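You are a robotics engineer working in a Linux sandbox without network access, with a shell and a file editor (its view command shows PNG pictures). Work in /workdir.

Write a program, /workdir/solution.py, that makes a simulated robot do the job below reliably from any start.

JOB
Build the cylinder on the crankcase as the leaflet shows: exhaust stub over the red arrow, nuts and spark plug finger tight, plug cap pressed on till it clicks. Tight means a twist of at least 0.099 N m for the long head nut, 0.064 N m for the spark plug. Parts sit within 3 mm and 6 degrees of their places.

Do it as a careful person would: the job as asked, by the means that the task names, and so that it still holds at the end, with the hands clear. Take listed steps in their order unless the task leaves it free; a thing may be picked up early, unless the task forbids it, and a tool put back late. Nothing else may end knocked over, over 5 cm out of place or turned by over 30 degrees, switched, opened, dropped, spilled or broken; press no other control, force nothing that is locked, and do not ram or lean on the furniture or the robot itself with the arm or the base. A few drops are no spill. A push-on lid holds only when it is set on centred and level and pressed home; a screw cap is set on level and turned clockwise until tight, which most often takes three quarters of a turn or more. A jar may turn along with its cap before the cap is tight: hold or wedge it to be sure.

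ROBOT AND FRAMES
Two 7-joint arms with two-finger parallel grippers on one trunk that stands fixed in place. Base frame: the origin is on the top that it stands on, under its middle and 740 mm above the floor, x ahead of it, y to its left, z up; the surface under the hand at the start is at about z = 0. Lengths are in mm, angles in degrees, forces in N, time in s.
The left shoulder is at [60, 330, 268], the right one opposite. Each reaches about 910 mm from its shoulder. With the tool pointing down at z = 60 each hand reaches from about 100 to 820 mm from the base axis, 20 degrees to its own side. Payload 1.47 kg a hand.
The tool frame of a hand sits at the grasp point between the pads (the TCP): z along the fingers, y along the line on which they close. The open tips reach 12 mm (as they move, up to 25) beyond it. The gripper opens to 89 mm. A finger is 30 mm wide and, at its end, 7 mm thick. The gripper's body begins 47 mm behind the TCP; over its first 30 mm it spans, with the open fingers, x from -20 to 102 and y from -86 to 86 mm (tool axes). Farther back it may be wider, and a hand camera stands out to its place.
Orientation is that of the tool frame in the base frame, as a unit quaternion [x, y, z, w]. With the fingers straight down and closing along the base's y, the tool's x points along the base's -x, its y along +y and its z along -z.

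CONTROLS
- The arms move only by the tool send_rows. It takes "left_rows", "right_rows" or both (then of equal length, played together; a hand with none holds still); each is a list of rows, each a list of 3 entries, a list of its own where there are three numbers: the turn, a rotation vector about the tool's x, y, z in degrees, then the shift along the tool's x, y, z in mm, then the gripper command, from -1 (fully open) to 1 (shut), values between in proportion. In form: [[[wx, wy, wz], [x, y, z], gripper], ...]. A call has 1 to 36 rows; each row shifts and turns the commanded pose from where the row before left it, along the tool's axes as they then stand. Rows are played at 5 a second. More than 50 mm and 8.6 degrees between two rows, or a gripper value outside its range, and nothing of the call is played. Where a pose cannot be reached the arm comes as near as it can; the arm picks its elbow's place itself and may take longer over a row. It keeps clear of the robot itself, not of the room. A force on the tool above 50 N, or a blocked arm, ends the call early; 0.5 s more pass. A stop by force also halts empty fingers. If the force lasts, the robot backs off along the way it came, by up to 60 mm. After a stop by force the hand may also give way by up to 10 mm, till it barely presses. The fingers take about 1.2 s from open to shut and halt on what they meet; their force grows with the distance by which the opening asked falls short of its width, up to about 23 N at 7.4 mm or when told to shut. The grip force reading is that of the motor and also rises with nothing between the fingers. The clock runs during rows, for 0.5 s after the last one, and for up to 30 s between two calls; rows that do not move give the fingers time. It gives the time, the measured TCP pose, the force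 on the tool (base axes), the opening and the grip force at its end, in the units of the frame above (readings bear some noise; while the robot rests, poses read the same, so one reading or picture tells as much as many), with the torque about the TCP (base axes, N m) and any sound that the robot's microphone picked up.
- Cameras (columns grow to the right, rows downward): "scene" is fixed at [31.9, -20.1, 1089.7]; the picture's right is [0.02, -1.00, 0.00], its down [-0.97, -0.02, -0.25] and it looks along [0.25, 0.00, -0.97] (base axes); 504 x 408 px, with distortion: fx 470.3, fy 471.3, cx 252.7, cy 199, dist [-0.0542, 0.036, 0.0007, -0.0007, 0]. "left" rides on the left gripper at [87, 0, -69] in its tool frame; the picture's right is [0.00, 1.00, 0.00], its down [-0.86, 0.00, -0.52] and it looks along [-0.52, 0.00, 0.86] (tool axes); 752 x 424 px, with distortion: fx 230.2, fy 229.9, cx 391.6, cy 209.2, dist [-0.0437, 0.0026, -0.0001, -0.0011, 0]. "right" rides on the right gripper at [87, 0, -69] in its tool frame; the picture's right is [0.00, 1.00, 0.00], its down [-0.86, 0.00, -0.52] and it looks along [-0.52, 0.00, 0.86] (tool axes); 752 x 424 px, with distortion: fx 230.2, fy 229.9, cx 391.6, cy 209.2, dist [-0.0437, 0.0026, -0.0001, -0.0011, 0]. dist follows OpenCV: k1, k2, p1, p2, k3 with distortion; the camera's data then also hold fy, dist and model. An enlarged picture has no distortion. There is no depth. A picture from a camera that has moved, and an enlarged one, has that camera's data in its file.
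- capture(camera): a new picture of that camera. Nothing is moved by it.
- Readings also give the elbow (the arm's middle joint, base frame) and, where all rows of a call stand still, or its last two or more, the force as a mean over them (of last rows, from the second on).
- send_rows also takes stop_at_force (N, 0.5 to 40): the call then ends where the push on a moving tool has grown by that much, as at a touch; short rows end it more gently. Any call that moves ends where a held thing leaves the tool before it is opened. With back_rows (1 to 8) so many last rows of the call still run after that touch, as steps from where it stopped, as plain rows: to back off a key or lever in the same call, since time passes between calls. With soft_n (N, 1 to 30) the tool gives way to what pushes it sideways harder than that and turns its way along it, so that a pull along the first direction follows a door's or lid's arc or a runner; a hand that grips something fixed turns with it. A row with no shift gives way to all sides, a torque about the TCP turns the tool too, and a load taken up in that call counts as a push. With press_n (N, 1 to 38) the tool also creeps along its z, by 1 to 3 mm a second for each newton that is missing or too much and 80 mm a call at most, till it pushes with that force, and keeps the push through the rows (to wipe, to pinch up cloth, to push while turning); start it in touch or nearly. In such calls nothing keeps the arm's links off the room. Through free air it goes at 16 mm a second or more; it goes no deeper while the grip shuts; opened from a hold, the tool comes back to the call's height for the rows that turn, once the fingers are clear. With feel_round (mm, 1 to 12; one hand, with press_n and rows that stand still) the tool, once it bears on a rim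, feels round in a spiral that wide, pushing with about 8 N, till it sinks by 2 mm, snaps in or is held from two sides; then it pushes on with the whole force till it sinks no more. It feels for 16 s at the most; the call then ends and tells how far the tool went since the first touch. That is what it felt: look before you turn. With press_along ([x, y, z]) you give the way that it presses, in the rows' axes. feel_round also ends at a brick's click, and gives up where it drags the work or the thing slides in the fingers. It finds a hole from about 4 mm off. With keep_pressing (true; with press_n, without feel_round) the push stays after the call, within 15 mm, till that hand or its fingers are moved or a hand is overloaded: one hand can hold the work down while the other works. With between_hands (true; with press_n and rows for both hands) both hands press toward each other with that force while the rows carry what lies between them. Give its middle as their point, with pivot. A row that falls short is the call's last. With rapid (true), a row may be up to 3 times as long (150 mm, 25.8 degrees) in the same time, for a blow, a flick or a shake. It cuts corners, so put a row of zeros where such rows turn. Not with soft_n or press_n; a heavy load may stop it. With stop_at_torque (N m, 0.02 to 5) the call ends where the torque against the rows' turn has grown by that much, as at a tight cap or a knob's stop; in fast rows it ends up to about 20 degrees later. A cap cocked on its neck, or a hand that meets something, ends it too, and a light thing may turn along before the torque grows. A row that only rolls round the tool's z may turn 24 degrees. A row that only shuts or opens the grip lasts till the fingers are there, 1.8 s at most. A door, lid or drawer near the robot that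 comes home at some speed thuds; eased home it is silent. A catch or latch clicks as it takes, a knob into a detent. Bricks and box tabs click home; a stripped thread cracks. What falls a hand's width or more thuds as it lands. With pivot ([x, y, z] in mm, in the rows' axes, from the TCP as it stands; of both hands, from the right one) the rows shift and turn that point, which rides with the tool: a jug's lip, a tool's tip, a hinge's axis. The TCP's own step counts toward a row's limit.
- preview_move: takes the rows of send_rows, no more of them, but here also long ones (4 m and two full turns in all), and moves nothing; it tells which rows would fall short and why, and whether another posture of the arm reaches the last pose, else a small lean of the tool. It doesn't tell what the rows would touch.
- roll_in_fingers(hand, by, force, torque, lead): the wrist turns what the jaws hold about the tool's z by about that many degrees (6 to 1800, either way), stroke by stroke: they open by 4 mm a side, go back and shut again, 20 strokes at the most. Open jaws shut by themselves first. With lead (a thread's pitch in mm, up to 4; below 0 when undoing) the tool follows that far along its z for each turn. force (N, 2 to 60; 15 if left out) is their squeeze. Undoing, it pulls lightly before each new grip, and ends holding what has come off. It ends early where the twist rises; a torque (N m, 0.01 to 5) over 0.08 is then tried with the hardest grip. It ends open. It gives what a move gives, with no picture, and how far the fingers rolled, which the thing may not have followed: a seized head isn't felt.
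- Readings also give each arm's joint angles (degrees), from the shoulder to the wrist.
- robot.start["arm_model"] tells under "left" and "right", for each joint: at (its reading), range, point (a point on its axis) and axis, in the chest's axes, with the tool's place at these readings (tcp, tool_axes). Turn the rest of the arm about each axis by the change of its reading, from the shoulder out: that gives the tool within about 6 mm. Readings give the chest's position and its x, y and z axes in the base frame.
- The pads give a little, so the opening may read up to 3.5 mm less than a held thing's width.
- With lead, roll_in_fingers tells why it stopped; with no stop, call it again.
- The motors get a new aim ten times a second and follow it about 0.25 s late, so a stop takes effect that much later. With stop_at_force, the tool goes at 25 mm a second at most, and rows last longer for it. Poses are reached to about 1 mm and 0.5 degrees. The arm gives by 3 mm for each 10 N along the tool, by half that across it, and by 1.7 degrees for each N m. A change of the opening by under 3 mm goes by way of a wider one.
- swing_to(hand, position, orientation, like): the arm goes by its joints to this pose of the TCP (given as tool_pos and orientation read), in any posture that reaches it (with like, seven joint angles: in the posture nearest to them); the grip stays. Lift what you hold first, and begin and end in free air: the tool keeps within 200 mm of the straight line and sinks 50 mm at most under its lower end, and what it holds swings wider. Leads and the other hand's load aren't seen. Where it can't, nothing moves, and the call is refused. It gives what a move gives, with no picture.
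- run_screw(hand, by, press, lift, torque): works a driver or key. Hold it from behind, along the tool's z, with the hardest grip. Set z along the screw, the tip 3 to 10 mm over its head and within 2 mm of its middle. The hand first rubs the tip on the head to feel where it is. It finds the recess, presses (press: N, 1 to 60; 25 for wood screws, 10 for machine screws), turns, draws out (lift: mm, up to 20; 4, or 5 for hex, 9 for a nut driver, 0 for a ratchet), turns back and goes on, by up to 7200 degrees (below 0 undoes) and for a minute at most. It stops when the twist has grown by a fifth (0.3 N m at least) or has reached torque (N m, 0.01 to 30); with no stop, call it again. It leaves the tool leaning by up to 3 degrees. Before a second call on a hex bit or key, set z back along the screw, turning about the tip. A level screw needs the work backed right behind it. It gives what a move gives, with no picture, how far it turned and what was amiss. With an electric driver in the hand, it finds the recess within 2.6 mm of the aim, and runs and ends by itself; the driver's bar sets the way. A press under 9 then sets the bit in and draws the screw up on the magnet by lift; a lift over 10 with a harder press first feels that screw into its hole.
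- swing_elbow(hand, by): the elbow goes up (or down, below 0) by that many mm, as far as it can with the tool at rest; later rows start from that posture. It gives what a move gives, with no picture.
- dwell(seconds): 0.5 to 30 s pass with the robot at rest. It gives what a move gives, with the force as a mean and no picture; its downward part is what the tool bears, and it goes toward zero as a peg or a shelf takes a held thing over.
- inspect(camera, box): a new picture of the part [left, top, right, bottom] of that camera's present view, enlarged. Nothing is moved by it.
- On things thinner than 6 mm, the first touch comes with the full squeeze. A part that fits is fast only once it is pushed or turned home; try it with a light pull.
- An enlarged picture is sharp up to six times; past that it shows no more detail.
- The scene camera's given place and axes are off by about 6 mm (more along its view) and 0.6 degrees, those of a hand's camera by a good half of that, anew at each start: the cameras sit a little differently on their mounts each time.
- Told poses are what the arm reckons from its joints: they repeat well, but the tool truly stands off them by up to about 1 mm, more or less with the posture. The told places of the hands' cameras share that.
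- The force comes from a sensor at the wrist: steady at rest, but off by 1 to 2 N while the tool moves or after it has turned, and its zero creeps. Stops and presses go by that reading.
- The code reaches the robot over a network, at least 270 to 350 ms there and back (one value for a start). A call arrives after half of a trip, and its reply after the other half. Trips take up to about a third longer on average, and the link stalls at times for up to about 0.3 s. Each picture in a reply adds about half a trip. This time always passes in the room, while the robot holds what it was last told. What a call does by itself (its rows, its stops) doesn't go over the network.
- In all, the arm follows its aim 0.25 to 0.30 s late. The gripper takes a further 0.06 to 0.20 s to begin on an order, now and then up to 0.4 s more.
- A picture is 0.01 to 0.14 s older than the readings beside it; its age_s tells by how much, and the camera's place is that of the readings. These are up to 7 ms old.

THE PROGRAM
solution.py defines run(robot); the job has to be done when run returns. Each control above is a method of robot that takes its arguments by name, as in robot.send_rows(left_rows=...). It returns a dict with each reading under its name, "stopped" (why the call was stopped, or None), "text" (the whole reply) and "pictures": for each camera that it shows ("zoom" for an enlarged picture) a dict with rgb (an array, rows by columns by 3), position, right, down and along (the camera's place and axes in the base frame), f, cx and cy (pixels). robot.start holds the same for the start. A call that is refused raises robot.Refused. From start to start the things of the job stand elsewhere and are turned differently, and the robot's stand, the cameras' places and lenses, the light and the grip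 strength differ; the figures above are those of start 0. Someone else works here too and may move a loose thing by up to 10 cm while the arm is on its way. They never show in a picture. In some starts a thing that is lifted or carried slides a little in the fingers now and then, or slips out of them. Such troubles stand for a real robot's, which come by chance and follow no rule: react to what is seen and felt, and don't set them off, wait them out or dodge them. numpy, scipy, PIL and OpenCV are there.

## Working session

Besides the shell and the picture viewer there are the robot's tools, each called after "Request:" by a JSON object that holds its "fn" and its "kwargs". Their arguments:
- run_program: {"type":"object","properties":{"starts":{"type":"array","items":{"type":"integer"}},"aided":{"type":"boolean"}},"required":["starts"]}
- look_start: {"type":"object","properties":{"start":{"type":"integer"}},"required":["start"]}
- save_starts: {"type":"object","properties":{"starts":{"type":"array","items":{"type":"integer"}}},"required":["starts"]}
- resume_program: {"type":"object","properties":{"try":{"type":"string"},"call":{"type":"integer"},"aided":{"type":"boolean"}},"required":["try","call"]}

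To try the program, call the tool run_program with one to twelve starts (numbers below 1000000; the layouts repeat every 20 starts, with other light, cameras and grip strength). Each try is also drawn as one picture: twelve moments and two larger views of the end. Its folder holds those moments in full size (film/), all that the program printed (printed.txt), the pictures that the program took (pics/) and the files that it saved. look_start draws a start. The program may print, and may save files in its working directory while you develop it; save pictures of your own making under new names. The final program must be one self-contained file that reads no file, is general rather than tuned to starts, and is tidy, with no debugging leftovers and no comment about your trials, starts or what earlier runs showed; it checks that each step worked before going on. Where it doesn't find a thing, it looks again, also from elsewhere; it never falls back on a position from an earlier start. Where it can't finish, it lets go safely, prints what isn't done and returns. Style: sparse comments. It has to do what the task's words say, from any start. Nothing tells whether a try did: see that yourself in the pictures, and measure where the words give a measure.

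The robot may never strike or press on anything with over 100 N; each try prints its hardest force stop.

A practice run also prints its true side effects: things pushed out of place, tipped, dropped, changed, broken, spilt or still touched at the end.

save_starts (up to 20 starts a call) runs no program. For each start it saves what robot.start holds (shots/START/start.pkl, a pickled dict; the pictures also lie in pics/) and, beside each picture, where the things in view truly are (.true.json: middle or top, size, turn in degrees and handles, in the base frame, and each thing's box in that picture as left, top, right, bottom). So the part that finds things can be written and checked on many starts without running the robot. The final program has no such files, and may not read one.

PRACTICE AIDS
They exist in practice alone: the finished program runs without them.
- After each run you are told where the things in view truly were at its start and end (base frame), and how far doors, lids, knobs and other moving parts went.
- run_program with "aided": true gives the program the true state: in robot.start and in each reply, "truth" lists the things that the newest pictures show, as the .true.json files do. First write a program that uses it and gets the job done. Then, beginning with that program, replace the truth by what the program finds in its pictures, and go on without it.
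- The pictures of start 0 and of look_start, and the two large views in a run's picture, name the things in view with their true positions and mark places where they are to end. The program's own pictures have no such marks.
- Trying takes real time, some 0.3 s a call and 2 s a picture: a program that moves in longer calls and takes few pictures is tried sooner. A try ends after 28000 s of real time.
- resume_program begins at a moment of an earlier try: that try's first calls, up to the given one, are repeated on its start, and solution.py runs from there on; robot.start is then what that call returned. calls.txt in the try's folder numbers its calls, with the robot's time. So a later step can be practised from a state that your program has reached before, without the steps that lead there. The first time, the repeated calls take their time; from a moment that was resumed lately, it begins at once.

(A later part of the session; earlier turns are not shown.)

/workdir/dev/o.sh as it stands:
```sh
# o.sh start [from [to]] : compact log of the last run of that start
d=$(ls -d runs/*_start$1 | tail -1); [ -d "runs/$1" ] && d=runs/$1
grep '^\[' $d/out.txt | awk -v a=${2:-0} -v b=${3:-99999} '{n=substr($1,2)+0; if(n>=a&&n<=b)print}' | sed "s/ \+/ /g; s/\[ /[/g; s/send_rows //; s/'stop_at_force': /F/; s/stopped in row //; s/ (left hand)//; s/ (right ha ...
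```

Request:
{"fn": "run_program", "kwargs": {"starts": [92,82,84,86,80,91,89,97,96,87,93,88], "aided": true}}

```text
start 92: the program ran to its end; ended at 106 s after 114 calls; force stops 0; side effects: none; picture: runs/021_start92/film.png
truly, at the start (base frame, mm): green base gasket middle [233.0, 295.0, 18.0], turned -90.0 degrees; black cylinder barrel middle [359.0, 160.0, 43.0], turned -90.0 degrees; copper head gasket middle [360.0, 295.0, 18.0], turned -90.0 degrees; cylinder head middle [122.0, 131.0, 18.0], turned -66.0 degrees; hollow dowel middle [418.0, -28.0, 17.0], turned 158.0 degrees; hollow dowel middle [386.0, -93.0, 17.0], turned 17.0 degrees; head washer middle [210.0, -140.0, 18.0], turned -90.0 degrees; head washer middle [210.0, -195.0, 18.0], turned -90.0 degrees; head washer middle [210.0, -250.0, 18.0], turned -90.0 degrees; head washer middle [210.0, -305.0, 18.0], turned -90.0 degrees; long head nut middle [178.0, -113.0, 20.0], turned 7.0 degrees; long head nut middle [129.0, -121.0, 10.0], turned 105.0 degrees; long head nut middle [371.0, -180.0, 20.0], turned -144.0 degrees; long head nut middle [177.0, -150.0, 20.0], turned 95.0 degrees; spark plug middle [442.0, -294.0, 32.0], turned 149.0 degrees; red plug cap middle [239.0, -357.0, 38.0], turned -171.0 degrees
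truly, at the end (base frame, mm): green base gasket middle [233.0, 295.0, 18.0], turned -90.0 degrees; black cylinder barrel middle [359.0, 160.0, 43.0], turned -90.0 degrees; copper head gasket middle [360.0, 295.0, 18.0], turned -90.0 degrees; cylinder head middle [122.0, 131.0, 18.0], turned -66.0 degrees; hollow dowel middle [418.0, -28.0, 17.0], turned 158.0 degrees; hollow dowel middle [386.0, -93.0, 17.0], turned 17.0 degrees; head washer middle [210.0, -140.0, 18.0], turned -90.0 degrees; head washer middle [210.0, -195.0, 18.0], turned -90.0 degrees; head washer middle [210.0, -250.0, 18.0], turned -90.0 degrees; head washer middle [210.0, -305.0, 18.0], turned -90.0 degrees; long head nut middle [178.0, -113.0, 20.0], turned 7.0 degrees; long head nut middle [129.0, -121.0, 10.0], turned 105.0 degrees; long head nut middle [371.0, -180.0, 20.0], turned -144.0 degrees; long head nut middle [177.0, -150.0, 20.0], turned 95.0 degrees; spark plug middle [442.0, -294.0, 32.0], turned 149.0 degrees; red plug cap middle [239.0, -357.0, 38.0], turned -171.0 degrees

start 82: the program ran to its end; ended at 183 s after 76 calls; force stops 0; side effects: none; picture: runs/021_start82/film.png
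truly, at the start (base frame, mm): green base gasket middle [283.0, 295.0, 18.0], turned -90.0 degrees; black cylinder barrel middle [409.0, 160.0, 43.0], turned -90.0 degrees; copper head gasket middle [410.0, 295.0, 18.0], turned -90.0 degrees; cylinder head middle [237.0, 174.0, 22.0], turned 131.0 degrees; hollow dowel middle [224.0, -338.0, 17.0], turned -136.0 degrees; hollow dowel middle [273.0, -103.0, 17.0], turned -151.0 degrees; head washer middle [260.0, -140.0, 18.0], turned -90.0 degrees; head washer middle [260.0, -195.0, 18.0], turned -90.0 degrees; head washer middle [260.0, -250.0, 18.0], turned -90.0 degrees; head washer middle [260.0, -305.0, 18.0], turned -90.0 degrees; long head nut middle [356.0, -187.0, 20.0], turned 125.0 degrees; long head nut middle [473.0, -233.0, 20.0], turned 65.0 degrees; long head nut middle [177.0, -336.0, 10.0], turned 8.0 degrees; long head nut middle [163.0, -154.0, 10.0], turned -73.0 degrees; spark plug middle [413.0, -88.0, 42.0], turned 57.0 degrees; red plug cap middle [241.0, -382.0, 38.0], turned -178.0 degrees
truly, at the end (base frame, mm): green base gasket middle [593.0, -380.0, 1.0], turned -151.0 degrees; black cylinder barrel middle [409.0, 160.0, 43.0], turned -90.0 degrees; copper head gasket middle [410.0, 295.0, 18.0], turned -90.0 degrees; cylinder head middle [237.0, 174.0, 22.0], turned 131.0 degrees; hollow dowel middle [224.0, -338.0, 17.0], turned -136.0 degrees; hollow dowel middle [273.0, -103.0, 17.0], turned -151.0 degrees; head washer middle [260.0, -140.0, 18.0], turned -90.0 degrees; head washer middle [260.0, -195.0, 18.0], turned -90.0 degrees; head washer middle [260.0, -250.0, 18.0], turned -90.0 degrees; head washer middle [260.0, -305.0, 18.0], turned -90.0 degrees; long head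 nut middle [356.0, -187.0, 20.0], turned 125.0 degrees; long head nut middle [473.0, -233.0, 20.0], turned 65.0 degrees; long head nut middle [177.0, -336.0, 10.0], turned 8.0 degrees; long head nut middle [163.0, -154.0, 10.0], turned -73.0 degrees; spark plug middle [413.0, -88.0, 42.0], turned 57.0 degrees; red plug cap middle [241.0, -382.0, 38.0], turned -178.0 degrees
the fingers missed the base gasket
the fingers missed the base gasket
the fingers missed the base gasket
DEV ABORT ValueError('min() iterable argument is empty')

start 84: the program ran to its end; ended at 168 s after 71 calls; force stops 0; side effects: none; picture: runs/021_start84/film.png
truly, at the start (base frame, mm): green base gasket middle [283.0, 395.0, 18.0], turned -90.0 degrees; black cylinder barrel middle [409.0, 276.0, 43.0], turned 47.0 degrees; copper head gasket middle [410.0, 395.0, 18.0], turned -90.0 degrees; cylinder head middle [248.0, 275.0, 22.0], turned -100.0 degrees; hollow dowel middle [351.0, -136.0, 17.0], turned -59.0 degrees; hollow dowel middle [172.0, -22.0, 7.0], turned -8.0 degrees; head washer middle [260.0, -40.0, 18.0], turned -90.0 degrees; head washer middle [260.0, -95.0, 18.0], turned -90.0 degrees; head washer middle [260.0, -150.0, 18.0], turned -90.0 degrees; head washer middle [260.0, -205.0, 18.0], turned -90.0 degrees; long head nut middle [437.0, 132.0, 20.0], turned -112.0 degrees; long head nut middle [382.0, -33.0, 20.0], turned 76.0 degrees; long head nut middle [381.0, -192.0, 20.0], turned 28.0 degrees; long head nut middle [432.0, -17.0, 20.0], turned 104.0 degrees; spark plug middle [419.0, -98.0, 42.0], turned -147.0 degrees; red plug cap middle [424.0, -273.0, 38.0], turned -168.0 degrees
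truly, at the end (base frame, mm): green base gasket middle [594.0, 443.0, 1.0], turned -120.0 degrees; black cylinder barrel middle [409.0, 276.0, 43.0], turned 47.0 degrees; copper head gasket middle [410.0, 395.0, 18.0], turned -90.0 degrees; cylinder head middle [248.0, 275.0, 22.0], turned -100.0 degrees; hollow dowel middle [351.0, -136.0, 17.0], turned -59.0 degrees; hollow dowel middle [172.0, -22.0, 7.0], turned -8.0 degrees; head washer middle [260.0, -40.0, 18.0], turned -90.0 degrees; head washer middle [260.0, -95.0, 18.0], turned -90.0 degrees; head washer middle [260.0, -150.0, 18.0], turned -90.0 degrees; head washer middle [260.0, -205.0, 18.0], turned -90.0 degrees; long head nut middle [437.0, 132.0, 20.0], turned -112.0 degrees; long head nut middle [382.0, -33.0, 20.0], turned 76.0 degrees; long head nut middle [381.0, -192.0, 20.0], turned 28.0 degrees; long head nut middle [432.0, -17.0, 20.0], turned 104.0 degrees; spark plug middle [419.0, -98.0, 42.0], turned -147.0 degrees; red plug cap middle [424.0, -273.0, 38.0], turned -168.0 degrees
the fingers missed the base gasket
the fingers missed the base gasket
the left arm did not get there (out of reach)
DEV ABORT ValueError('min() iterable argument is empty')

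start 86: the program ran to its end; ended at 189 s after 83 calls; force stops 0; side effects: none; picture: runs/021_start86/film.png
truly, at the start (base frame, mm): green base gasket middle [283.0, 345.0, 18.0], turned -90.0 degrees; black cylinder barrel middle [433.0, 58.0, 43.0], turned -178.0 degrees; copper head gasket middle [410.0, 345.0, 18.0], turned -90.0 degrees; cylinder head middle [203.0, 192.0, 21.0], turned -61.0 degrees; hollow dowel middle [164.0, -206.0, 7.0], turned -4.0 degrees; hollow dowel middle [179.0, 30.0, 7.0], turned -66.0 degrees; head washer middle [260.0, -90.0, 18.0], turned -90.0 degrees; head washer middle [260.0, -145.0, 18.0], turned -90.0 degrees; head washer middle [260.0, -200.0, 18.0], turned -90.0 degrees; head washer middle [260.0, -255.0, 18.0], turned -90.0 degrees; long head nut middle [223.0, -221.0, 20.0], turned 165.0 degrees; long head nut middle [392.0, -311.0, 20.0], turned 84.0 degrees; long head nut middle [334.0, -264.0, 20.0], turned -177.0 degrees; long head nut middle [435.0, -274.0, 20.0], turned -110.0 degrees; spark plug middle [451.0, -83.0, 42.0], turned -67.0 degrees; red plug cap middle [464.0, -165.0, 38.0], turned -61.0 degrees
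truly, at the end (base frame, mm): green base gasket middle [412.0, 231.0, 11.0], turned -91.0 degrees; black cylinder barrel middle [433.0, 58.0, 43.0], turned -178.0 degrees; copper head gasket middle [410.0, 345.0, 18.0], turned -90.0 degrees; cylinder head middle [203.0, 192.0, 21.0], turned -61.0 degrees; hollow dowel middle [164.0, -206.0, 7.0], turned -4.0 degrees; hollow dowel middle [179.0, 30.0, 7.0], turned -66.0 degrees; head washer middle [260.0, -90.0, 18.0], turned -90.0 degrees; head washer middle [260.0, -145.0, 18.0], turned -90.0 degrees; head washer middle [260.0, -200.0, 18.0], turned -90.0 degrees; head washer middle [260.0, -255.0, 18.0], turned -90.0 degrees; long head nut middle [223.0, -221.0, 20.0], turned 165.0 degrees; long head nut middle [392.0, -311.0, 20.0], turned 84.0 degrees; long head nut middle [334.0, -264.0, 20.0], turned -177.0 degrees; long head nut middle [435.0, -274.0, 20.0], turned -110.0 degrees; spark plug middle [451.0, -83.0, 42.0], turned -67.0 degrees; red plug cap middle [464.0, -165.0, 38.0], turned -61.0 degrees
the fingers missed the base gasket
the fingers missed the base gasket
the fingers missed the base gasket
DEV ABORT ValueError('min() iterable argument is empty')

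start 80: the program ran to its end; ended at 419 s after 229 calls; force stops 0; side effects: none; picture: runs/021_start80/film.png
truly, at the start (base frame, mm): green base gasket middle [233.0, 295.0, 18.0], turned -90.0 degrees; black cylinder barrel middle [359.0, 160.0, 43.0], turned -90.0 degrees; copper head gasket middle [360.0, 295.0, 18.0], turned -90.0 degrees; cylinder head middle [233.0, 173.0, 22.0], turned 122.0 degrees; hollow dowel middle [363.0, 17.0, 17.0], turned -82.0 degrees; head washer middle [210.0, -140.0, 18.0], turned -90.0 degrees; head washer middle [210.0, -195.0, 18.0], turned -90.0 degrees; head washer middle [210.0, -250.0, 18.0], turned -90.0 degrees; head washer middle [210.0, -305.0, 18.0], turned -90.0 degrees; long head nut middle [307.0, -322.0, 20.0], turned 155.0 degrees; long head nut middle [457.0, -356.0, 7.0], turned 87.0 degrees; long head nut middle [413.0, -17.0, 20.0], turned 121.0 degrees; spark plug middle [138.0, -126.0, 32.0], turned 120.0 degrees; red plug cap middle [332.0, -173.0, 38.0], turned 31.0 degrees; cylinder leaflet middle [570.0, -61.0, 133.0], turned -91.0 degrees; crankcase stand middle [250.0, -10.0, 93.0], turned -90.0 degrees
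truly, at the end (base frame, mm): green base gasket middle [233.0, 295.0, 18.0], turned -90.0 degrees; black cylinder barrel middle [359.0, 160.0, 43.0], turned -90.0 degrees; copper head gasket middle [360.0, 295.0, 18.0], turned -90.0 degrees; cylinder head middle [233.0, 173.0, 22.0], turned 122.0 degrees; hollow dowel middle [150.0, 40.0, 7.0], turned -176.0 degrees; hollow dowel middle [363.0, 17.0, 17.0], turned -82.0 degrees; head washer middle [210.0, -140.0, 18.0], turned -90.0 degrees; head washer middle [210.0, -195.0, 18.0], turned -90.0 degrees; head washer middle [210.0, -250.0, 18.0], turned -90.0 degrees; head washer middle [363.0, -370.0, 11.0], turned -90.0 degrees; long head nut middle [142.0, -271.0, 7.0], turned 82.0 degrees; long head nut middle [307.0, -322.0, 20.0], turned 155.0 degrees; long head nut middle [457.0, -356.0, 7.0], turned 87.0 degrees; long head nut middle [413.0, -17.0, 20.0], turned 122.0 degrees; spark plug middle [138.0, -126.0, 32.0], turned 120.0 degrees; red plug cap middle [332.0, -173.0, 38.0], turned 31.0 degrees
no hand can get at the nut
no hand can get at the nut
no hand can get at the nut

start 91: the program ran to its end; ended at 329 s after 113 calls; force stops 0; side effects: none; picture: runs/021_start91/film.png
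truly, at the start (base frame, mm): green base gasket middle [283.0, 345.0, 18.0], turned -90.0 degrees; black cylinder barrel middle [442.0, 190.0, 43.0], turned -12.0 degrees; copper head gasket middle [410.0, 345.0, 18.0], turned -90.0 degrees; cylinder head middle [196.0, 221.0, 20.0], turned 164.0 degrees; hollow dowel middle [322.0, -92.0, 17.0], turned 162.0 degrees; hollow dowel middle [292.0, -292.0, 17.0], turned 8.0 degrees; head washer middle [260.0, -90.0, 18.0], turned -90.0 degrees; head washer middle [260.0, -145.0, 18.0], turned -90.0 degrees; head washer middle [260.0, -200.0, 18.0], turned -90.0 degrees; head washer middle [260.0, -255.0, 18.0], turned -90.0 degrees; long head nut middle [242.0, 138.0, 20.0], turned -38.0 degrees; long head nut middle [442.0, 53.0, 20.0], turned -50.0 degrees; long head nut middle [489.0, -295.0, 10.0], turned -62.0 degrees; long head nut middle [198.0, -146.0, 7.0], turned -46.0 degrees; spark plug middle [223.0, -279.0, 42.0], turned -40.0 degrees; red plug cap middle [222.0, -218.0, 38.0], turned -160.0 degrees
truly, at the end (base frame, mm): green base gasket middle [283.0, 345.0, 18.0], turned -90.0 degrees; black cylinder barrel middle [442.0, 190.0, 43.0], turned -12.0 degrees; copper head gasket middle [410.0, 345.0, 18.0], turned -90.0 degrees; cylinder head middle [196.0, 221.0, 20.0], turned 164.0 degrees; hollow dowel middle [322.0, -92.0, 17.0], turned 162.0 degrees; hollow dowel middle [292.0, -292.0, 17.0], turned 8.0 degrees; head washer middle [260.0, -90.0, 18.0], turned -90.0 degrees; head washer middle [260.0, -145.0, 18.0], turned -90.0 degrees; head washer middle [260.0, -200.0, 18.0], turned -90.0 degrees; head washer middle [260.0, -255.0, 18.0], turned -90.0 degrees; long head nut middle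 [242.0, 138.0, 20.0], turned -38.0 degrees; long head nut middle [442.0, 53.0, 20.0], turned -49.0 degrees; long head nut middle [489.0, -295.0, 10.0], turned -62.0 degrees; long head nut middle [198.0, -146.0, 7.0], turned -46.0 degrees; spark plug middle [223.0, -279.0, 42.0], turned -40.0 degrees; red plug cap middle [222.0, -218.0, 38.0], turned -160.0 degrees
the fingers met something on their way to the nut
the fingers met something on their way to the nut
the fingers met something on their way to the nut

start 89: the program ran to its end; ended at 199 s after 76 calls; force stops 0; side effects: none; picture: runs/021_start89/film.png
truly, at the start (base frame, mm): green base gasket middle [283.0, 345.0, 18.0], turned -90.0 degrees; black cylinder barrel middle [437.0, 187.0, 43.0], turned -76.0 degrees; copper head gasket middle [410.0, 345.0, 18.0], turned -90.0 degrees; cylinder head middle [275.0, 210.0, 22.0], turned -90.0 degrees; hollow dowel middle [162.0, -61.0, 7.0], turned 28.0 degrees; hollow dowel middle [169.0, 117.0, 7.0], turned 162.0 degrees; head washer middle [260.0, -90.0, 18.0], turned -90.0 degrees; head washer middle [260.0, -145.0, 18.0], turned -90.0 degrees; head washer middle [260.0, -200.0, 18.0], turned -90.0 degrees; head washer middle [260.0, -255.0, 18.0], turned -90.0 degrees; long head nut middle [421.0, -332.0, 20.0], turned 100.0 degrees; long head nut middle [504.0, -168.0, 7.0], turned -91.0 degrees; long head nut middle [179.0, -248.0, 10.0], turned -99.0 degrees; long head nut middle [501.0, -110.0, 7.0], turned -86.0 degrees; spark plug middle [302.0, -305.0, 42.0], turned -23.0 degrees; red plug cap middle [287.0, -381.0, 10.0], turned -3.0 degrees
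truly, at the end (base frame, mm): green base gasket middle [283.0, 345.0, 18.0], turned -90.0 degrees; black cylinder barrel middle [437.0, 187.0, 43.0], turned -76.0 degrees; copper head gasket middle [410.0, 345.0, 18.0], turned -90.0 degrees; cylinder head middle [275.0, 210.0, 22.0], turned -90.0 degrees; hollow dowel middle [162.0, -61.0, 7.0], turned 28.0 degrees; hollow dowel middle [169.0, 117.0, 7.0], turned 162.0 degrees; head washer middle [260.0, -90.0, 18.0], turned -90.0 degrees; head washer middle [260.0, -145.0, 18.0], turned -90.0 degrees; head washer middle [260.0, -200.0, 18.0], turned -90.0 degrees; head washer middle [260.0, -255.0, 18.0], turned -90.0 degrees; long head nut middle [421.0, -332.0, 20.0], turned 100.0 degrees; long head nut middle [504.0, -168.0, 7.0], turned -91.0 degrees; long head nut middle [179.0, -248.0, 10.0], turned -99.0 degrees; long head nut middle [501.0, -110.0, 7.0], turned -86.0 degrees; spark plug middle [302.0, -305.0, 42.0], turned -23.0 degrees; red plug cap middle [519.0, -321.0, 28.0], turned -124.0 degrees

start 97: the program ran to its end; ended at 345 s after 131 calls; force stops 0; side effects: none; picture: runs/021_start97/film.png
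truly, at the start (base frame, mm): green base gasket middle [283.0, 345.0, 18.0], turned -90.0 degrees; black cylinder barrel middle [409.0, 210.0, 43.0], turned -90.0 degrees; copper head gasket middle [410.0, 345.0, 18.0], turned -90.0 degrees; cylinder head middle [172.0, 201.0, 17.0], turned -88.0 degrees; hollow dowel middle [356.0, -301.0, 17.0], turned -68.0 degrees; hollow dowel middle [204.0, -119.0, 7.0], turned -100.0 degrees; head washer middle [260.0, -90.0, 18.0], turned -90.0 degrees; head washer middle [260.0, -145.0, 18.0], turned -90.0 degrees; head washer middle [260.0, -200.0, 18.0], turned -90.0 degrees; head washer middle [260.0, -255.0, 18.0], turned -90.0 degrees; long head nut middle [196.0, -301.0, 10.0], turned -105.0 degrees; long head nut middle [451.0, 103.0, 20.0], turned 112.0 degrees; long head nut middle [342.0, -331.0, 20.0], turned 0.0 degrees; long head nut middle [177.0, -63.0, 10.0], turned -122.0 degrees; spark plug middle [513.0, -167.0, 16.0], turned 149.0 degrees; red plug cap middle [223.0, -82.0, 38.0], turned 151.0 degrees
truly, at the end (base frame, mm): green base gasket middle [283.0, 345.0, 18.0], turned -90.0 degrees; black cylinder barrel middle [409.0, 210.0, 43.0], turned -90.0 degrees; copper head gasket middle [410.0, 345.0, 18.0], turned -90.0 degrees; cylinder head middle [172.0, 201.0, 17.0], turned -88.0 degrees; hollow dowel middle [356.0, -301.0, 17.0], turned -68.0 degrees; hollow dowel middle [343.0, -109.0, 17.0], turned -71.0 degrees; head washer middle [260.0, -90.0, 18.0], turned -90.0 degrees; head washer middle [260.0, -145.0, 18.0], turned -90.0 degrees; head washer middle [260.0, -200.0, 18.0], turned -90.0 degrees; head washer middle [260.0, -255.0, 18.0], turned -90.0 degrees; long head nut middle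 [196.0, -301.0, 10.0], turned -105.0 degrees; long head nut middle [451.0, 103.0, 20.0], turned 112.0 degrees; long head nut middle [342.0, -331.0, 20.0], turned 0.0 degrees; long head nut middle [177.0, -63.0, 10.0], turned -122.0 degrees; spark plug middle [449.0, 9.0, 42.0], turned -89.0 degrees; red plug cap middle [223.0, -82.0, 38.0], turned 151.0 degrees
the spark plug is not where it was seen

start 96: the program ran to its end; ended at 302 s after 104 calls; force stops 0; side effects: none; picture: runs/021_start96/film.png
truly, at the start (base frame, mm): green base gasket middle [233.0, 295.0, 18.0], turned -90.0 degrees; black cylinder barrel middle [279.0, 140.0, 43.0], turned 10.0 degrees; copper head gasket middle [360.0, 295.0, 18.0], turned -90.0 degrees; cylinder head middle [123.0, 155.0, 18.0], turned -19.0 degrees; hollow dowel middle [112.0, -264.0, 7.0], turned -139.0 degrees; hollow dowel middle [171.0, -334.0, 17.0], turned -108.0 degrees; head washer middle [210.0, -140.0, 18.0], turned -90.0 degrees; head washer middle [210.0, -195.0, 18.0], turned -90.0 degrees; head washer middle [210.0, -250.0, 18.0], turned -90.0 degrees; head washer middle [210.0, -305.0, 18.0], turned -90.0 degrees; long head nut middle [413.0, -344.0, 20.0], turned -100.0 degrees; long head nut middle [261.0, -358.0, 20.0], turned 162.0 degrees; long head nut middle [411.0, -174.0, 20.0], turned 110.0 degrees; long head nut middle [258.0, -191.0, 20.0], turned 89.0 degrees; spark plug middle [388.0, -111.0, 42.0], turned -83.0 degrees; red plug cap middle [456.0, -21.0, 21.0], turned 155.0 degrees
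truly, at the end (base frame, mm): green base gasket middle [233.0, 295.0, 18.0], turned -90.0 degrees; black cylinder barrel middle [279.0, 140.0, 43.0], turned 10.0 degrees; copper head gasket middle [360.0, 295.0, 18.0], turned -90.0 degrees; cylinder head middle [123.0, 155.0, 18.0], turned -19.0 degrees; hollow dowel middle [366.0, -10.0, 17.0], turned 101.0 degrees; hollow dowel middle [171.0, -334.0, 17.0], turned -108.0 degrees; head washer middle [210.0, -140.0, 18.0], turned -90.0 degrees; head washer middle [210.0, -195.0, 18.0], turned -90.0 degrees; head washer middle [210.0, -250.0, 18.0], turned -90.0 degrees; head washer middle [210.0, -305.0, 18.0], turned -90.0 degrees; long head nut middle [413.0, -344.0, 20.0], turned -100.0 degrees; long head nut middle [261.0, -358.0, 20.0], turned 162.0 degrees; long head nut middle [411.0, -174.0, 20.0], turned 110.0 degrees; long head nut middle [258.0, -191.0, 20.0], turned 89.0 degrees; spark plug middle [388.0, -111.0, 42.0], turned -83.0 degrees; red plug cap middle [400.0, 80.0, 38.0], turned 79.0 degrees

start 87: the program ran to its end; ended at 214 s after 83 calls; force stops 0; side effects: none; picture: runs/021_start87/film.png
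truly, at the start (base frame, mm): green base gasket middle [283.0, 345.0, 18.0], turned -90.0 degrees; black cylinder barrel middle [409.0, 210.0, 43.0], turned -90.0 degrees; copper head gasket middle [410.0, 345.0, 18.0], turned -90.0 degrees; cylinder head middle [251.0, 217.0, 22.0], turned 177.0 degrees; hollow dowel middle [378.0, -153.0, 17.0], turned 55.0 degrees; hollow dowel middle [172.0, -140.0, 7.0], turned -74.0 degrees; head washer middle [260.0, -90.0, 18.0], turned -90.0 degrees; head washer middle [260.0, -145.0, 18.0], turned -90.0 degrees; head washer middle [260.0, -200.0, 18.0], turned -90.0 degrees; head washer middle [260.0, -255.0, 18.0], turned -90.0 degrees; long head nut middle [297.0, -187.0, 20.0], turned 141.0 degrees; long head nut middle [353.0, -241.0, 20.0], turned 90.0 degrees; long head nut middle [412.0, 26.0, 20.0], turned 95.0 degrees; long head nut middle [262.0, -374.0, 7.0], turned -5.0 degrees; spark plug middle [150.0, -109.0, 9.0], turned -1.0 degrees; red plug cap middle [457.0, -321.0, 38.0], turned 6.0 degrees
truly, at the end (base frame, mm): green base gasket middle [551.0, -203.0, 1.0], turned -150.0 degrees; black cylinder barrel middle [409.0, 210.0, 43.0], turned -90.0 degrees; copper head gasket middle [410.0, 345.0, 18.0], turned -90.0 degrees; cylinder head middle [251.0, 217.0, 22.0], turned 177.0 degrees; hollow dowel middle [378.0, -153.0, 17.0], turned 55.0 degrees; hollow dowel middle [172.0, -140.0, 7.0], turned -74.0 degrees; head washer middle [260.0, -90.0, 18.0], turned -90.0 degrees; head washer middle [260.0, -145.0, 18.0], turned -90.0 degrees; head washer middle [260.0, -200.0, 18.0], turned -90.0 degrees; head washer middle [260.0, -255.0, 18.0], turned -90.0 degrees; long head nut middle [297.0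, -187.0, 20.0], turned 141.0 degrees; long head nut middle [353.0, -241.0, 20.0], turned 90.0 degrees; long head nut middle [412.0, 26.0, 20.0], turned 95.0 degrees; long head nut middle [262.0, -374.0, 7.0], turned -5.0 degrees; spark plug middle [412.0, 100.0, 42.0], turned 89.0 degrees; red plug cap middle [457.0, -321.0, 38.0], turned 6.0 degrees

start 93: the program ran to its end; ended at 232 s after 88 calls; force stops 0; side effects: none; picture: runs/021_start93/film.png
truly, at the start (base frame, mm): green base gasket middle [283.0, 345.0, 18.0], turned -90.0 degrees; black cylinder barrel middle [362.0, 206.0, 43.0], turned -1.0 degrees; copper head gasket middle [410.0, 345.0, 18.0], turned -90.0 degrees; cylinder head middle [205.0, 228.0, 21.0], turned -102.0 degrees; hollow dowel middle [413.0, -367.0, 7.0], turned 56.0 degrees; hollow dowel middle [491.0, -269.0, 7.0], turned -39.0 degrees; head washer middle [260.0, -90.0, 18.0], turned -90.0 degrees; head washer middle [260.0, -145.0, 18.0], turned -90.0 degrees; head washer middle [260.0, -200.0, 18.0], turned -90.0 degrees; head washer middle [260.0, -255.0, 18.0], turned -90.0 degrees; long head nut middle [421.0, 87.0, 20.0], turned -61.0 degrees; long head nut middle [433.0, -194.0, 20.0], turned 41.0 degrees; long head nut middle [465.0, -54.0, 20.0], turned 134.0 degrees; long head nut middle [365.0, -281.0, 20.0], turned -70.0 degrees; spark plug middle [411.0, 46.0, 42.0], turned 36.0 degrees; red plug cap middle [182.0, -307.0, 10.0], turned 92.0 degrees
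truly, at the end (base frame, mm): green base gasket middle [283.0, 345.0, 18.0], turned -90.0 degrees; black cylinder barrel middle [362.0, 206.0, 43.0], turned -1.0 degrees; copper head gasket middle [410.0, 345.0, 18.0], turned -90.0 degrees; cylinder head middle [205.0, 228.0, 21.0], turned -102.0 degrees; hollow dowel middle [413.0, -367.0, 7.0], turned 56.0 degrees; hollow dowel middle [491.0, -269.0, 7.0], turned -39.0 degrees; head washer middle [260.0, -90.0, 18.0], turned -90.0 degrees; head washer middle [260.0, -145.0, 18.0], turned -90.0 degrees; head washer middle [260.0, -200.0, 18.0], turned -90.0 degrees; head washer middle [260.0, -255.0, 18.0], turned -90.0 degrees; long head nut middle [421.0, 87.0, 20.0], turned -61.0 degrees; long head nut middle [433.0, -194.0, 20.0], turned 41.0 degrees; long head nut middle [465.0, -54.0, 20.0], turned 134.0 degrees; long head nut middle [365.0, -281.0, 20.0], turned -70.0 degrees; spark plug middle [411.0, 46.0, 42.0], turned 36.0 degrees; red plug cap middle [452.0, -110.0, 38.0], turned 24.0 degrees

start 88: the program ran to its end; ended at 221 s after 152 calls; force stops 0; side effects: none; picture: runs/021_start88/film.png
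truly, at the start (base frame, mm): green base gasket middle [233.0, 295.0, 18.0], turned -90.0 degrees; black cylinder barrel middle [359.0, 160.0, 43.0], turned -90.0 degrees; copper head gasket middle [360.0, 295.0, 18.0], turned -90.0 degrees; cylinder head middle [199.0, 182.0, 22.0], turned 69.0 degrees; hollow dowel middle [444.0, 59.0, 7.0], turned -173.0 degrees; head washer middle [210.0, -140.0, 18.0], turned -90.0 degrees; head washer middle [210.0, -195.0, 18.0], turned -90.0 degrees; head washer middle [210.0, -250.0, 18.0], turned -90.0 degrees; head washer middle [210.0, -305.0, 18.0], turned -90.0 degrees; long head nut middle [124.0, 7.0, 10.0], turned 168.0 degrees; long head nut middle [273.0, -415.0, 10.0], turned -22.0 degrees; long head nut middle [330.0, -182.0, 20.0], turned 92.0 degrees; long head nut middle [428.0, -46.0, 20.0], turned 48.0 degrees; spark plug middle [381.0, 16.0, 42.0], turned 50.0 degrees; red plug cap middle [305.0, -117.0, 38.0], turned -178.0 degrees; cylinder leaflet middle [567.0, 0.0, 133.0], turned -88.0 degrees
truly, at the end (base frame, mm): green base gasket middle [233.0, 295.0, 18.0], turned -90.0 degrees; black cylinder barrel middle [359.0, 160.0, 43.0], turned -90.0 degrees; copper head gasket middle [360.0, 295.0, 18.0], turned -90.0 degrees; cylinder head middle [199.0, 182.0, 22.0], turned 69.0 degrees; hollow dowel middle [130.0, -126.0, 7.0], turned -21.0 degrees; hollow dowel middle [444.0, 59.0, 7.0], turned -173.0 degrees; head washer middle [210.0, -140.0, 18.0], turned -90.0 degrees; head washer middle [210.0, -195.0, 18.0], turned -90.0 degrees; head washer middle [210.0, -250.0, 18.0], turned -90.0 degrees; head washer middle [400.0, -339.0, 11.0], turned -90.0 degrees; long head nut middle [124.0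, 7.0, 10.0], turned 168.0 degrees; long head nut middle [273.0, -415.0, 10.0], turned -22.0 degrees; long head nut middle [330.0, -182.0, 20.0], turned 92.0 degrees; long head nut middle [428.0, -46.0, 20.0], turned 48.0 degrees; spark plug middle [381.0, 16.0, 42.0], turned 50.0 degrees; red plug cap middle [305.0, -117.0, 38.0], turned -178.0 degrees
```

```bash
cd /workdir; W=200 sh dev/o.sh 92 | grep park; W=190 sh dev/o.sh 86 | awk '/== flat/{p=1} p' | grep -v -E " scan|preview" | head -20;  W=250 sh dev/o.sh 84 | grep -B3 "out of reach" | tail -5
```

```text
[12 34s] park 145 facing 0 300:166? 260:235o 220:224o 170:213o 120:213o 80:208o 40:188b [42.4 34.5 33.7 69.3 -18.5 81.6 74.1]
[14 41s] park 145 facing 180 300:167? 260:280o 220:224o 170:236o 120:236o 80:240b 40:240b [43.8 34. 31.4 69.4 -16.9 81.2 -106.6]
[15 47s] park 145 facing -30 300:166? 260:224o 220:221o 170:214o 120:213o 80:208o 40:182b [58.5 30.9 8.5 69.9 -4.2 79.6 36.4]
[17 52s] parked 160 [-157.6 -11.8 -2. 75.5 -0.2 116.1 0.3] [67.9 -324.9 566.0]
[18 54s] park 160 facing 0 300:167? 260:204o 220:191o 170:188o 120:188o 80:188b 40:188b [61.4 30.6 4. 70.2 -1.8 79.2 65.3]
[19 60s] park 160 facing 180 300:163? 260:237o 220:221o 170:232o 120:236o 80:240b 40:240b [43.9 34. 31.1 69.3 -16.7 81.4 -106.8]
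[20 66s] park 160 facing -30 300:167? 260:204o 220:204o 170:197o 120:188o 80:182o 40:182b [58.7 31. 8.2 69.7 -3.9 79.7 36.6]
[22 71s] parked 172 [-165.8 -11.8 -4.9 75.5 -1. 116.1 0.9] [68.1 -324.0 566.0]
[23 73s] park 172 facing 0 300:167? 260:194o 220:189o 170:188o 120:185o 80:188b 40:188b [61.7 30.7 3.7 70.1 -1.8 79.3 65.2]
[24 79s] park 172 facing 180 300:167? 260:237o 220:224o 170:235o 120:236o 80:240b 40:240b [44.4 33.7 30.3 69.4 -16.4 81.2 -107.1]
[25 85s] park 172 facing -30 300:167? 260:189o 220:192o 170:186o 120:179o 80:173o 40:182b [59.2 30.8 7.4 70. -3.7 79.5 36.4]
[27 90s] parked 120 [-116.2 -11.8 -2.9 75.5 -0.6 116.3 0.7] [61.0 -321.0 566.0]
[28 93s] park 120 facing 0 300:165? 260:251o 220:243o 170:235o 120:233o 80:227o 40:214o [62.1 30.5 3.1 70.4 -1.4 79.2 65.1]
[29 99s] park 120 facing 180 300:169? 260:164o 220:278o 170:261o 120:233o 80:240b 40:240b [44.5 33.6 30.2 69.7 -16.4 80.9 -107. ]
[30 104s] park 120 facing -30 300:167? 260:240o 220:232o 170:235o 120:232o 80:227o 40:214o [59.4 31.1 7.3 69.5 -3.9 79.9 36.4]
[41 74s] == flat base gasket
[41 74s] plan right fit 29.5 [282.5 345.4 27.9] y90 open 88.8 -> [300.8 40.9 82.9] y90
[43 86s] rec base gasket v25 [282.5 345.4 17.5] 1.0 [283.5 345.8 17. ] T[-0.5 -0.8 0.5] y0 t0
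[43 86s] plan right fit 30.48 [283.5 345.8 27.9] y90 open 88.8 -> [300.8 40.9 82.9] y90
[46 95s] grasped 80.0 [-0.2 0. 1. ] [67.5 62.6 10.8 42.1 -9.8 75.7 -15.2]
[50 106s] put down [344.9 220.3 14.5] [54.2 36.8 11. 87.4 -8.1 56.5 -22.8]
[50 106s] plan right fit 30.68 [344.9 220.3 25.4] y90 open 88.8 -> [300.8 40.9 87.4] y90
[52 109s] rec base gasket v26 [344.9 220.3 10.5] 0.95 [346.4 220.3 10. ] T[-0.4 -1.3 0.5] y0 t0
[52 109s] plan right fit 30.68 [346.4 220.3 25.4] y90 open 88.8 -> [300.8 40.9 87.4] y90
[54 116s] > {F3} [7: touch] [346.5 220.5 22.3] [-0.3 -0.3 0.2] 88.7
[55 118s] > {press_n: 3 press_along: [8.00233668231138e-06 -0.002828826017197022 0.9999959988316591]} [1: the held thing left the tool] [341.5 226.1 34.7] [-8.5 -5.3 11.6] 35.7
[55 118s] RECOVER the fingers missed the base gasket [341.5 226.1 34.7] y91 t179.6 35.7 [54.7 43.2 10.7 88.5 -9.7 48.9 -22. ]
[66 143s] rec base gasket v29 [384. 224. 10.7] 0.99 [382.7 223.3 10. ] T[0.3 -0.3 0.5] y0 t0
[66 143s] plan left fit 18.84 [382.7 223.3 25.4] y0 open 88.8 -> [300. 40.3 87.4] y0
[68 148s] rec base gasket v30 [382.7 223.3 10.5] 1.0 [382.7 223.2 10. ] T[0.3 -0.2 0.5] y0 t0
[68 148s] plan left fit 18.8 [382.7 223.2 25.4] y0 open 88.8 -> [300. 40.3 87.4] y0
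[70 156s] > {F3} [7: touch] [383.1 224.5 22.1] [0.1 0.3 0.3] 88.7
[71 159s] > {press_n: 3 press_along: [0.003999984000064002 -0.0 0.9999920000320003]} [1: the held thing left the tool] [383.9 223.5 36.2] [0.1 -0.1 -0.2] 0.0
[71 159s] RECOVER the fingers missed the base gasket [383.9 223.5 36.2] y0 t179.9 0.0 [18.5 -0.4 -0.3 155.6 -0.1 24.7 18.7]
[76 168s] rec base gasket v32 [382. 232. 10.7] 0.99 [382.1 232.4 10. ] y90 t0.0 T[-0.1 -0.4 0.5] y0 t0
[67 154s] > {F3} [6: touch] [560.0 460.9 12.0] [-0.5 -0.1 0.8] 88.8
[68 156s] > {press_n: 3 press_along: [0.001735955044957041 0.000990832798962822 0.9999980023532281]} [1: the held thing left the tool] [562.4 464.4 25.5] [-2.9 0.9 6.4] 22.8
[68 156s] RECOVER the fingers missed the base gasket [562.4 464.4 25.5] y60 t179.7 22.8 [-8.5 27.4 -6.7 117.1 5.5 35.7 40.7]
[71 167s] RECOVER the left arm did not get there (out of reach) [386.4 208.9 394.4] y-0 t179.7 88.8 [12.2 -23.8 6.2 112.6 2.3 91. 17.7]
```

```bash
cd /workdir && W=180 sh dev/o.sh 91 | awk '/== nut/{p=1} p' | grep -v -E " scan|preview" | head -18; echo; W=230 sh dev/o.sh 80 | awk '/== nut/{p=1} p' | grep -v -E " scan" | sed 's/hand would fall short//; s/the arm would meet//; s/ and 0.0 degrees.*//; s/preview_move {}//' | awk '/\["?(left|right) /{n++; if(n>3)next} !/\["?(left|right) /{n=0} 1' | head -24
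```

```text
[52 122s] == nut
[54 122s] plan left shift 114.41 [190.1 -155. 29.9] y44 t162.0 az-136 open 21.8 -> [408.6 -15. 41.2] y-46 t162.0 az134
[56 136s] rec nut v27 [196.4 -149. 5.8] 0.73 [190.9 -153.2 7.4] y134 t89.0 az43 T[-0.1 0.4 -0.6] y44 t90
[58 140s] rec nut v28 [198.1 -146.4 7.6] 0.78 [190.4 -153.1 6.9] y134 t89.6 az43 T[0.3 0.2 0.1] y44 t90
[58 140s] tri [190.1 -153.5 6.5] y133 t90.0 az43 T[0.6 0.6 0.5] y44 t90
[60 140s] plan left shift 125.41 [194.5 -149.3 30.1] y-137 t145.0 az-137 open 21.8 -> [413.7 -17.4 40.6] y103 t145.0 az103
[62 158s] > swing_elbow {} [by 60 [5.3 13.3 51.8 132.0 39.1 40.4 -111.2]] [239.2 -107.4 117.7] [-0.3 0.2 0.6] 21.6
[63 158s] rec nut v29 [197.4 -146.6 6.5] 0.81 [190.3 -153.7 4.5] y133 t91.0 az43 T[0.4 0.8 2.6] y44 t90
[65 161s] rec nut v30 [197.6 -146.8 4.4] 0.85 [189.5 -152.1 3.8] y134 t89.0 az43 T[1.2 -0.7 3.1] y44 t90
[65 161s] tri [190.4 -153. 6.5] y133 t90.0 az43 T[0.3 0.1 0.5] y44 t90
[66 161s] plan left shift 122.03 [194.8 -148.9 30.1] y-137 t145.0 az-137 open 21.8 -> [413.7 -17.4 40.4] y103 t145.0 az103
[68 175s] > {F4} [23: touch] [200.9 -143.9 39.5] [-0.2 0.0 -0.2] 21.6
[68 175s] RECOVER the fingers met something on their way to the nut [200.9 -143.9 39.5] y-137 t145.1 az-137 21.6 [17.1 30.3 48.1 131.3 32.9 22.3 -107.8]
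[78 199s] rec nut v33 [206. -150. 24.] 0.75 [189. -155.7 5.9] y134 t89.3 az44 T[1.7 2.7 1. ] y44 t90
[79 199s] plan right shift 100.59 [192.9 -151.9 30.1] y44 t162.0 az-136 open 21.8 -> [342.4 -321.5 41.3] y14 t162.0 az-166
[81 211s] rec nut v34 [196.3 -148.7 6. ] 0.74 [190.2 -153.6 7.4] y135 t89.0 az44 T[0.6 0.6 -0.6] y44 t90
[83 214s] rec nut v35 [197.4 -146.6 7.6] 0.8 [189.6 -154. 6.6] y-48 t89.6 az44 T[1.3 1.1 0.3] y44 t90
[83 214s] tri [189.5 -154.2 6.5] y-46 t90.0 az44 T[1.3 1.2 0.5] y44 t90

[38 70s] == nut
[39 70s] >  ["right : row 5 (row 5:  the robots body; short by 42.0 mm
[40 70s] >  ["right : row 5 (row 5:  the robots body; short by 34.0 mm
[40 70s] plan left stand 65.21 [147.2 -270.1 30.7] y-9 t150.0 az171 open 28.8 -> [344.9 -357.1 36.4] y-32 t119.5 az-32
[45 97s] >  ["left : row 9 (row 9:  the robots body; short by 36.0 mm
[46 97s] >  ["left : row 9 (row 9:  the robots body; short by 43.0 mm
[47 97s] >  ["left : row 9 (row 9:  the robots body; short by 53.0 mm
[51 97s] RECOVER no hand can get at the nut [389.9 209.2 399.2] y0 t179.8 88.8 [19.2 -22.7 0.7 110.9 0.2 91.8 19.8]
[52 97s] >  ["left : row 9 (row 9:  the robots body; short by 36.0 mm
[53 97s] >  ["left : row 9 (row 9:  the robots body; short by 43.0 mm
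[54 97s] >  ["left : row 9 (row 9:  the robots body; short by 53.0 mm
[58 97s] plan right stand 115.4 [152.7 -271. 30.6] y-9 t145.0 az171 open 21.8 -> [376.2 -92.1 37.5] y118 t124.5 az118
[63 128s] >  ["right : row 5 (row 5:  the robots body; short by 37.0 mm
[64 128s] >  ["right : row 5 (row 5:  the robots body; short by 30.0 mm
[65 128s] >  ["right : row 8 (row 8:  the robots body; short by 30.0 mm
[65 128s] plan left shift 220.14 [152.7 -271. 30.6] y171 t145.0 az171 open 28.8 -> [357.9 -78.2 41.1] y51 t145.0 az51
[70 151s] >  ["left : row 9 (row 9:  the robots body; short by 20.0 mm
[71 151s] >  ["left : row 9 (row 9:  the robots body; short by 27.0 mm
[71 151s] plan right stand 185.08 [156.7 -271.6 30.6] y-9 t145.0 az171 open 21.8 -> [376.2 -92.1 37.5] y118 t124.5 az118
[75 174s] plan left shift 309.14 [152.7 -271. 30.6] y171 t145.0 az171 open 28.8 -> [357.9 -78.2 41.1] y51 t145.0 az51
[80 197s] >  ["left : row 9 (row 9:  the robots body; short by 60.0 mm
[81 197s] >  ["left : row 11 (row 11:  the robots body; short by 30.0 mm
[81 197s] plan right stand 353.08 [156.7 -271.6 30.6] y-9 t145.0 az171 open 21.8 -> [376.2 -92.1 37.5] y118 t124.5 az118
[85 221s] RECOVER no hand can get at the nut [390. -209.2 400.1] y-0 88.8 [19. -22.7 0.8 110.9 0.3 91.8 19.9]
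```

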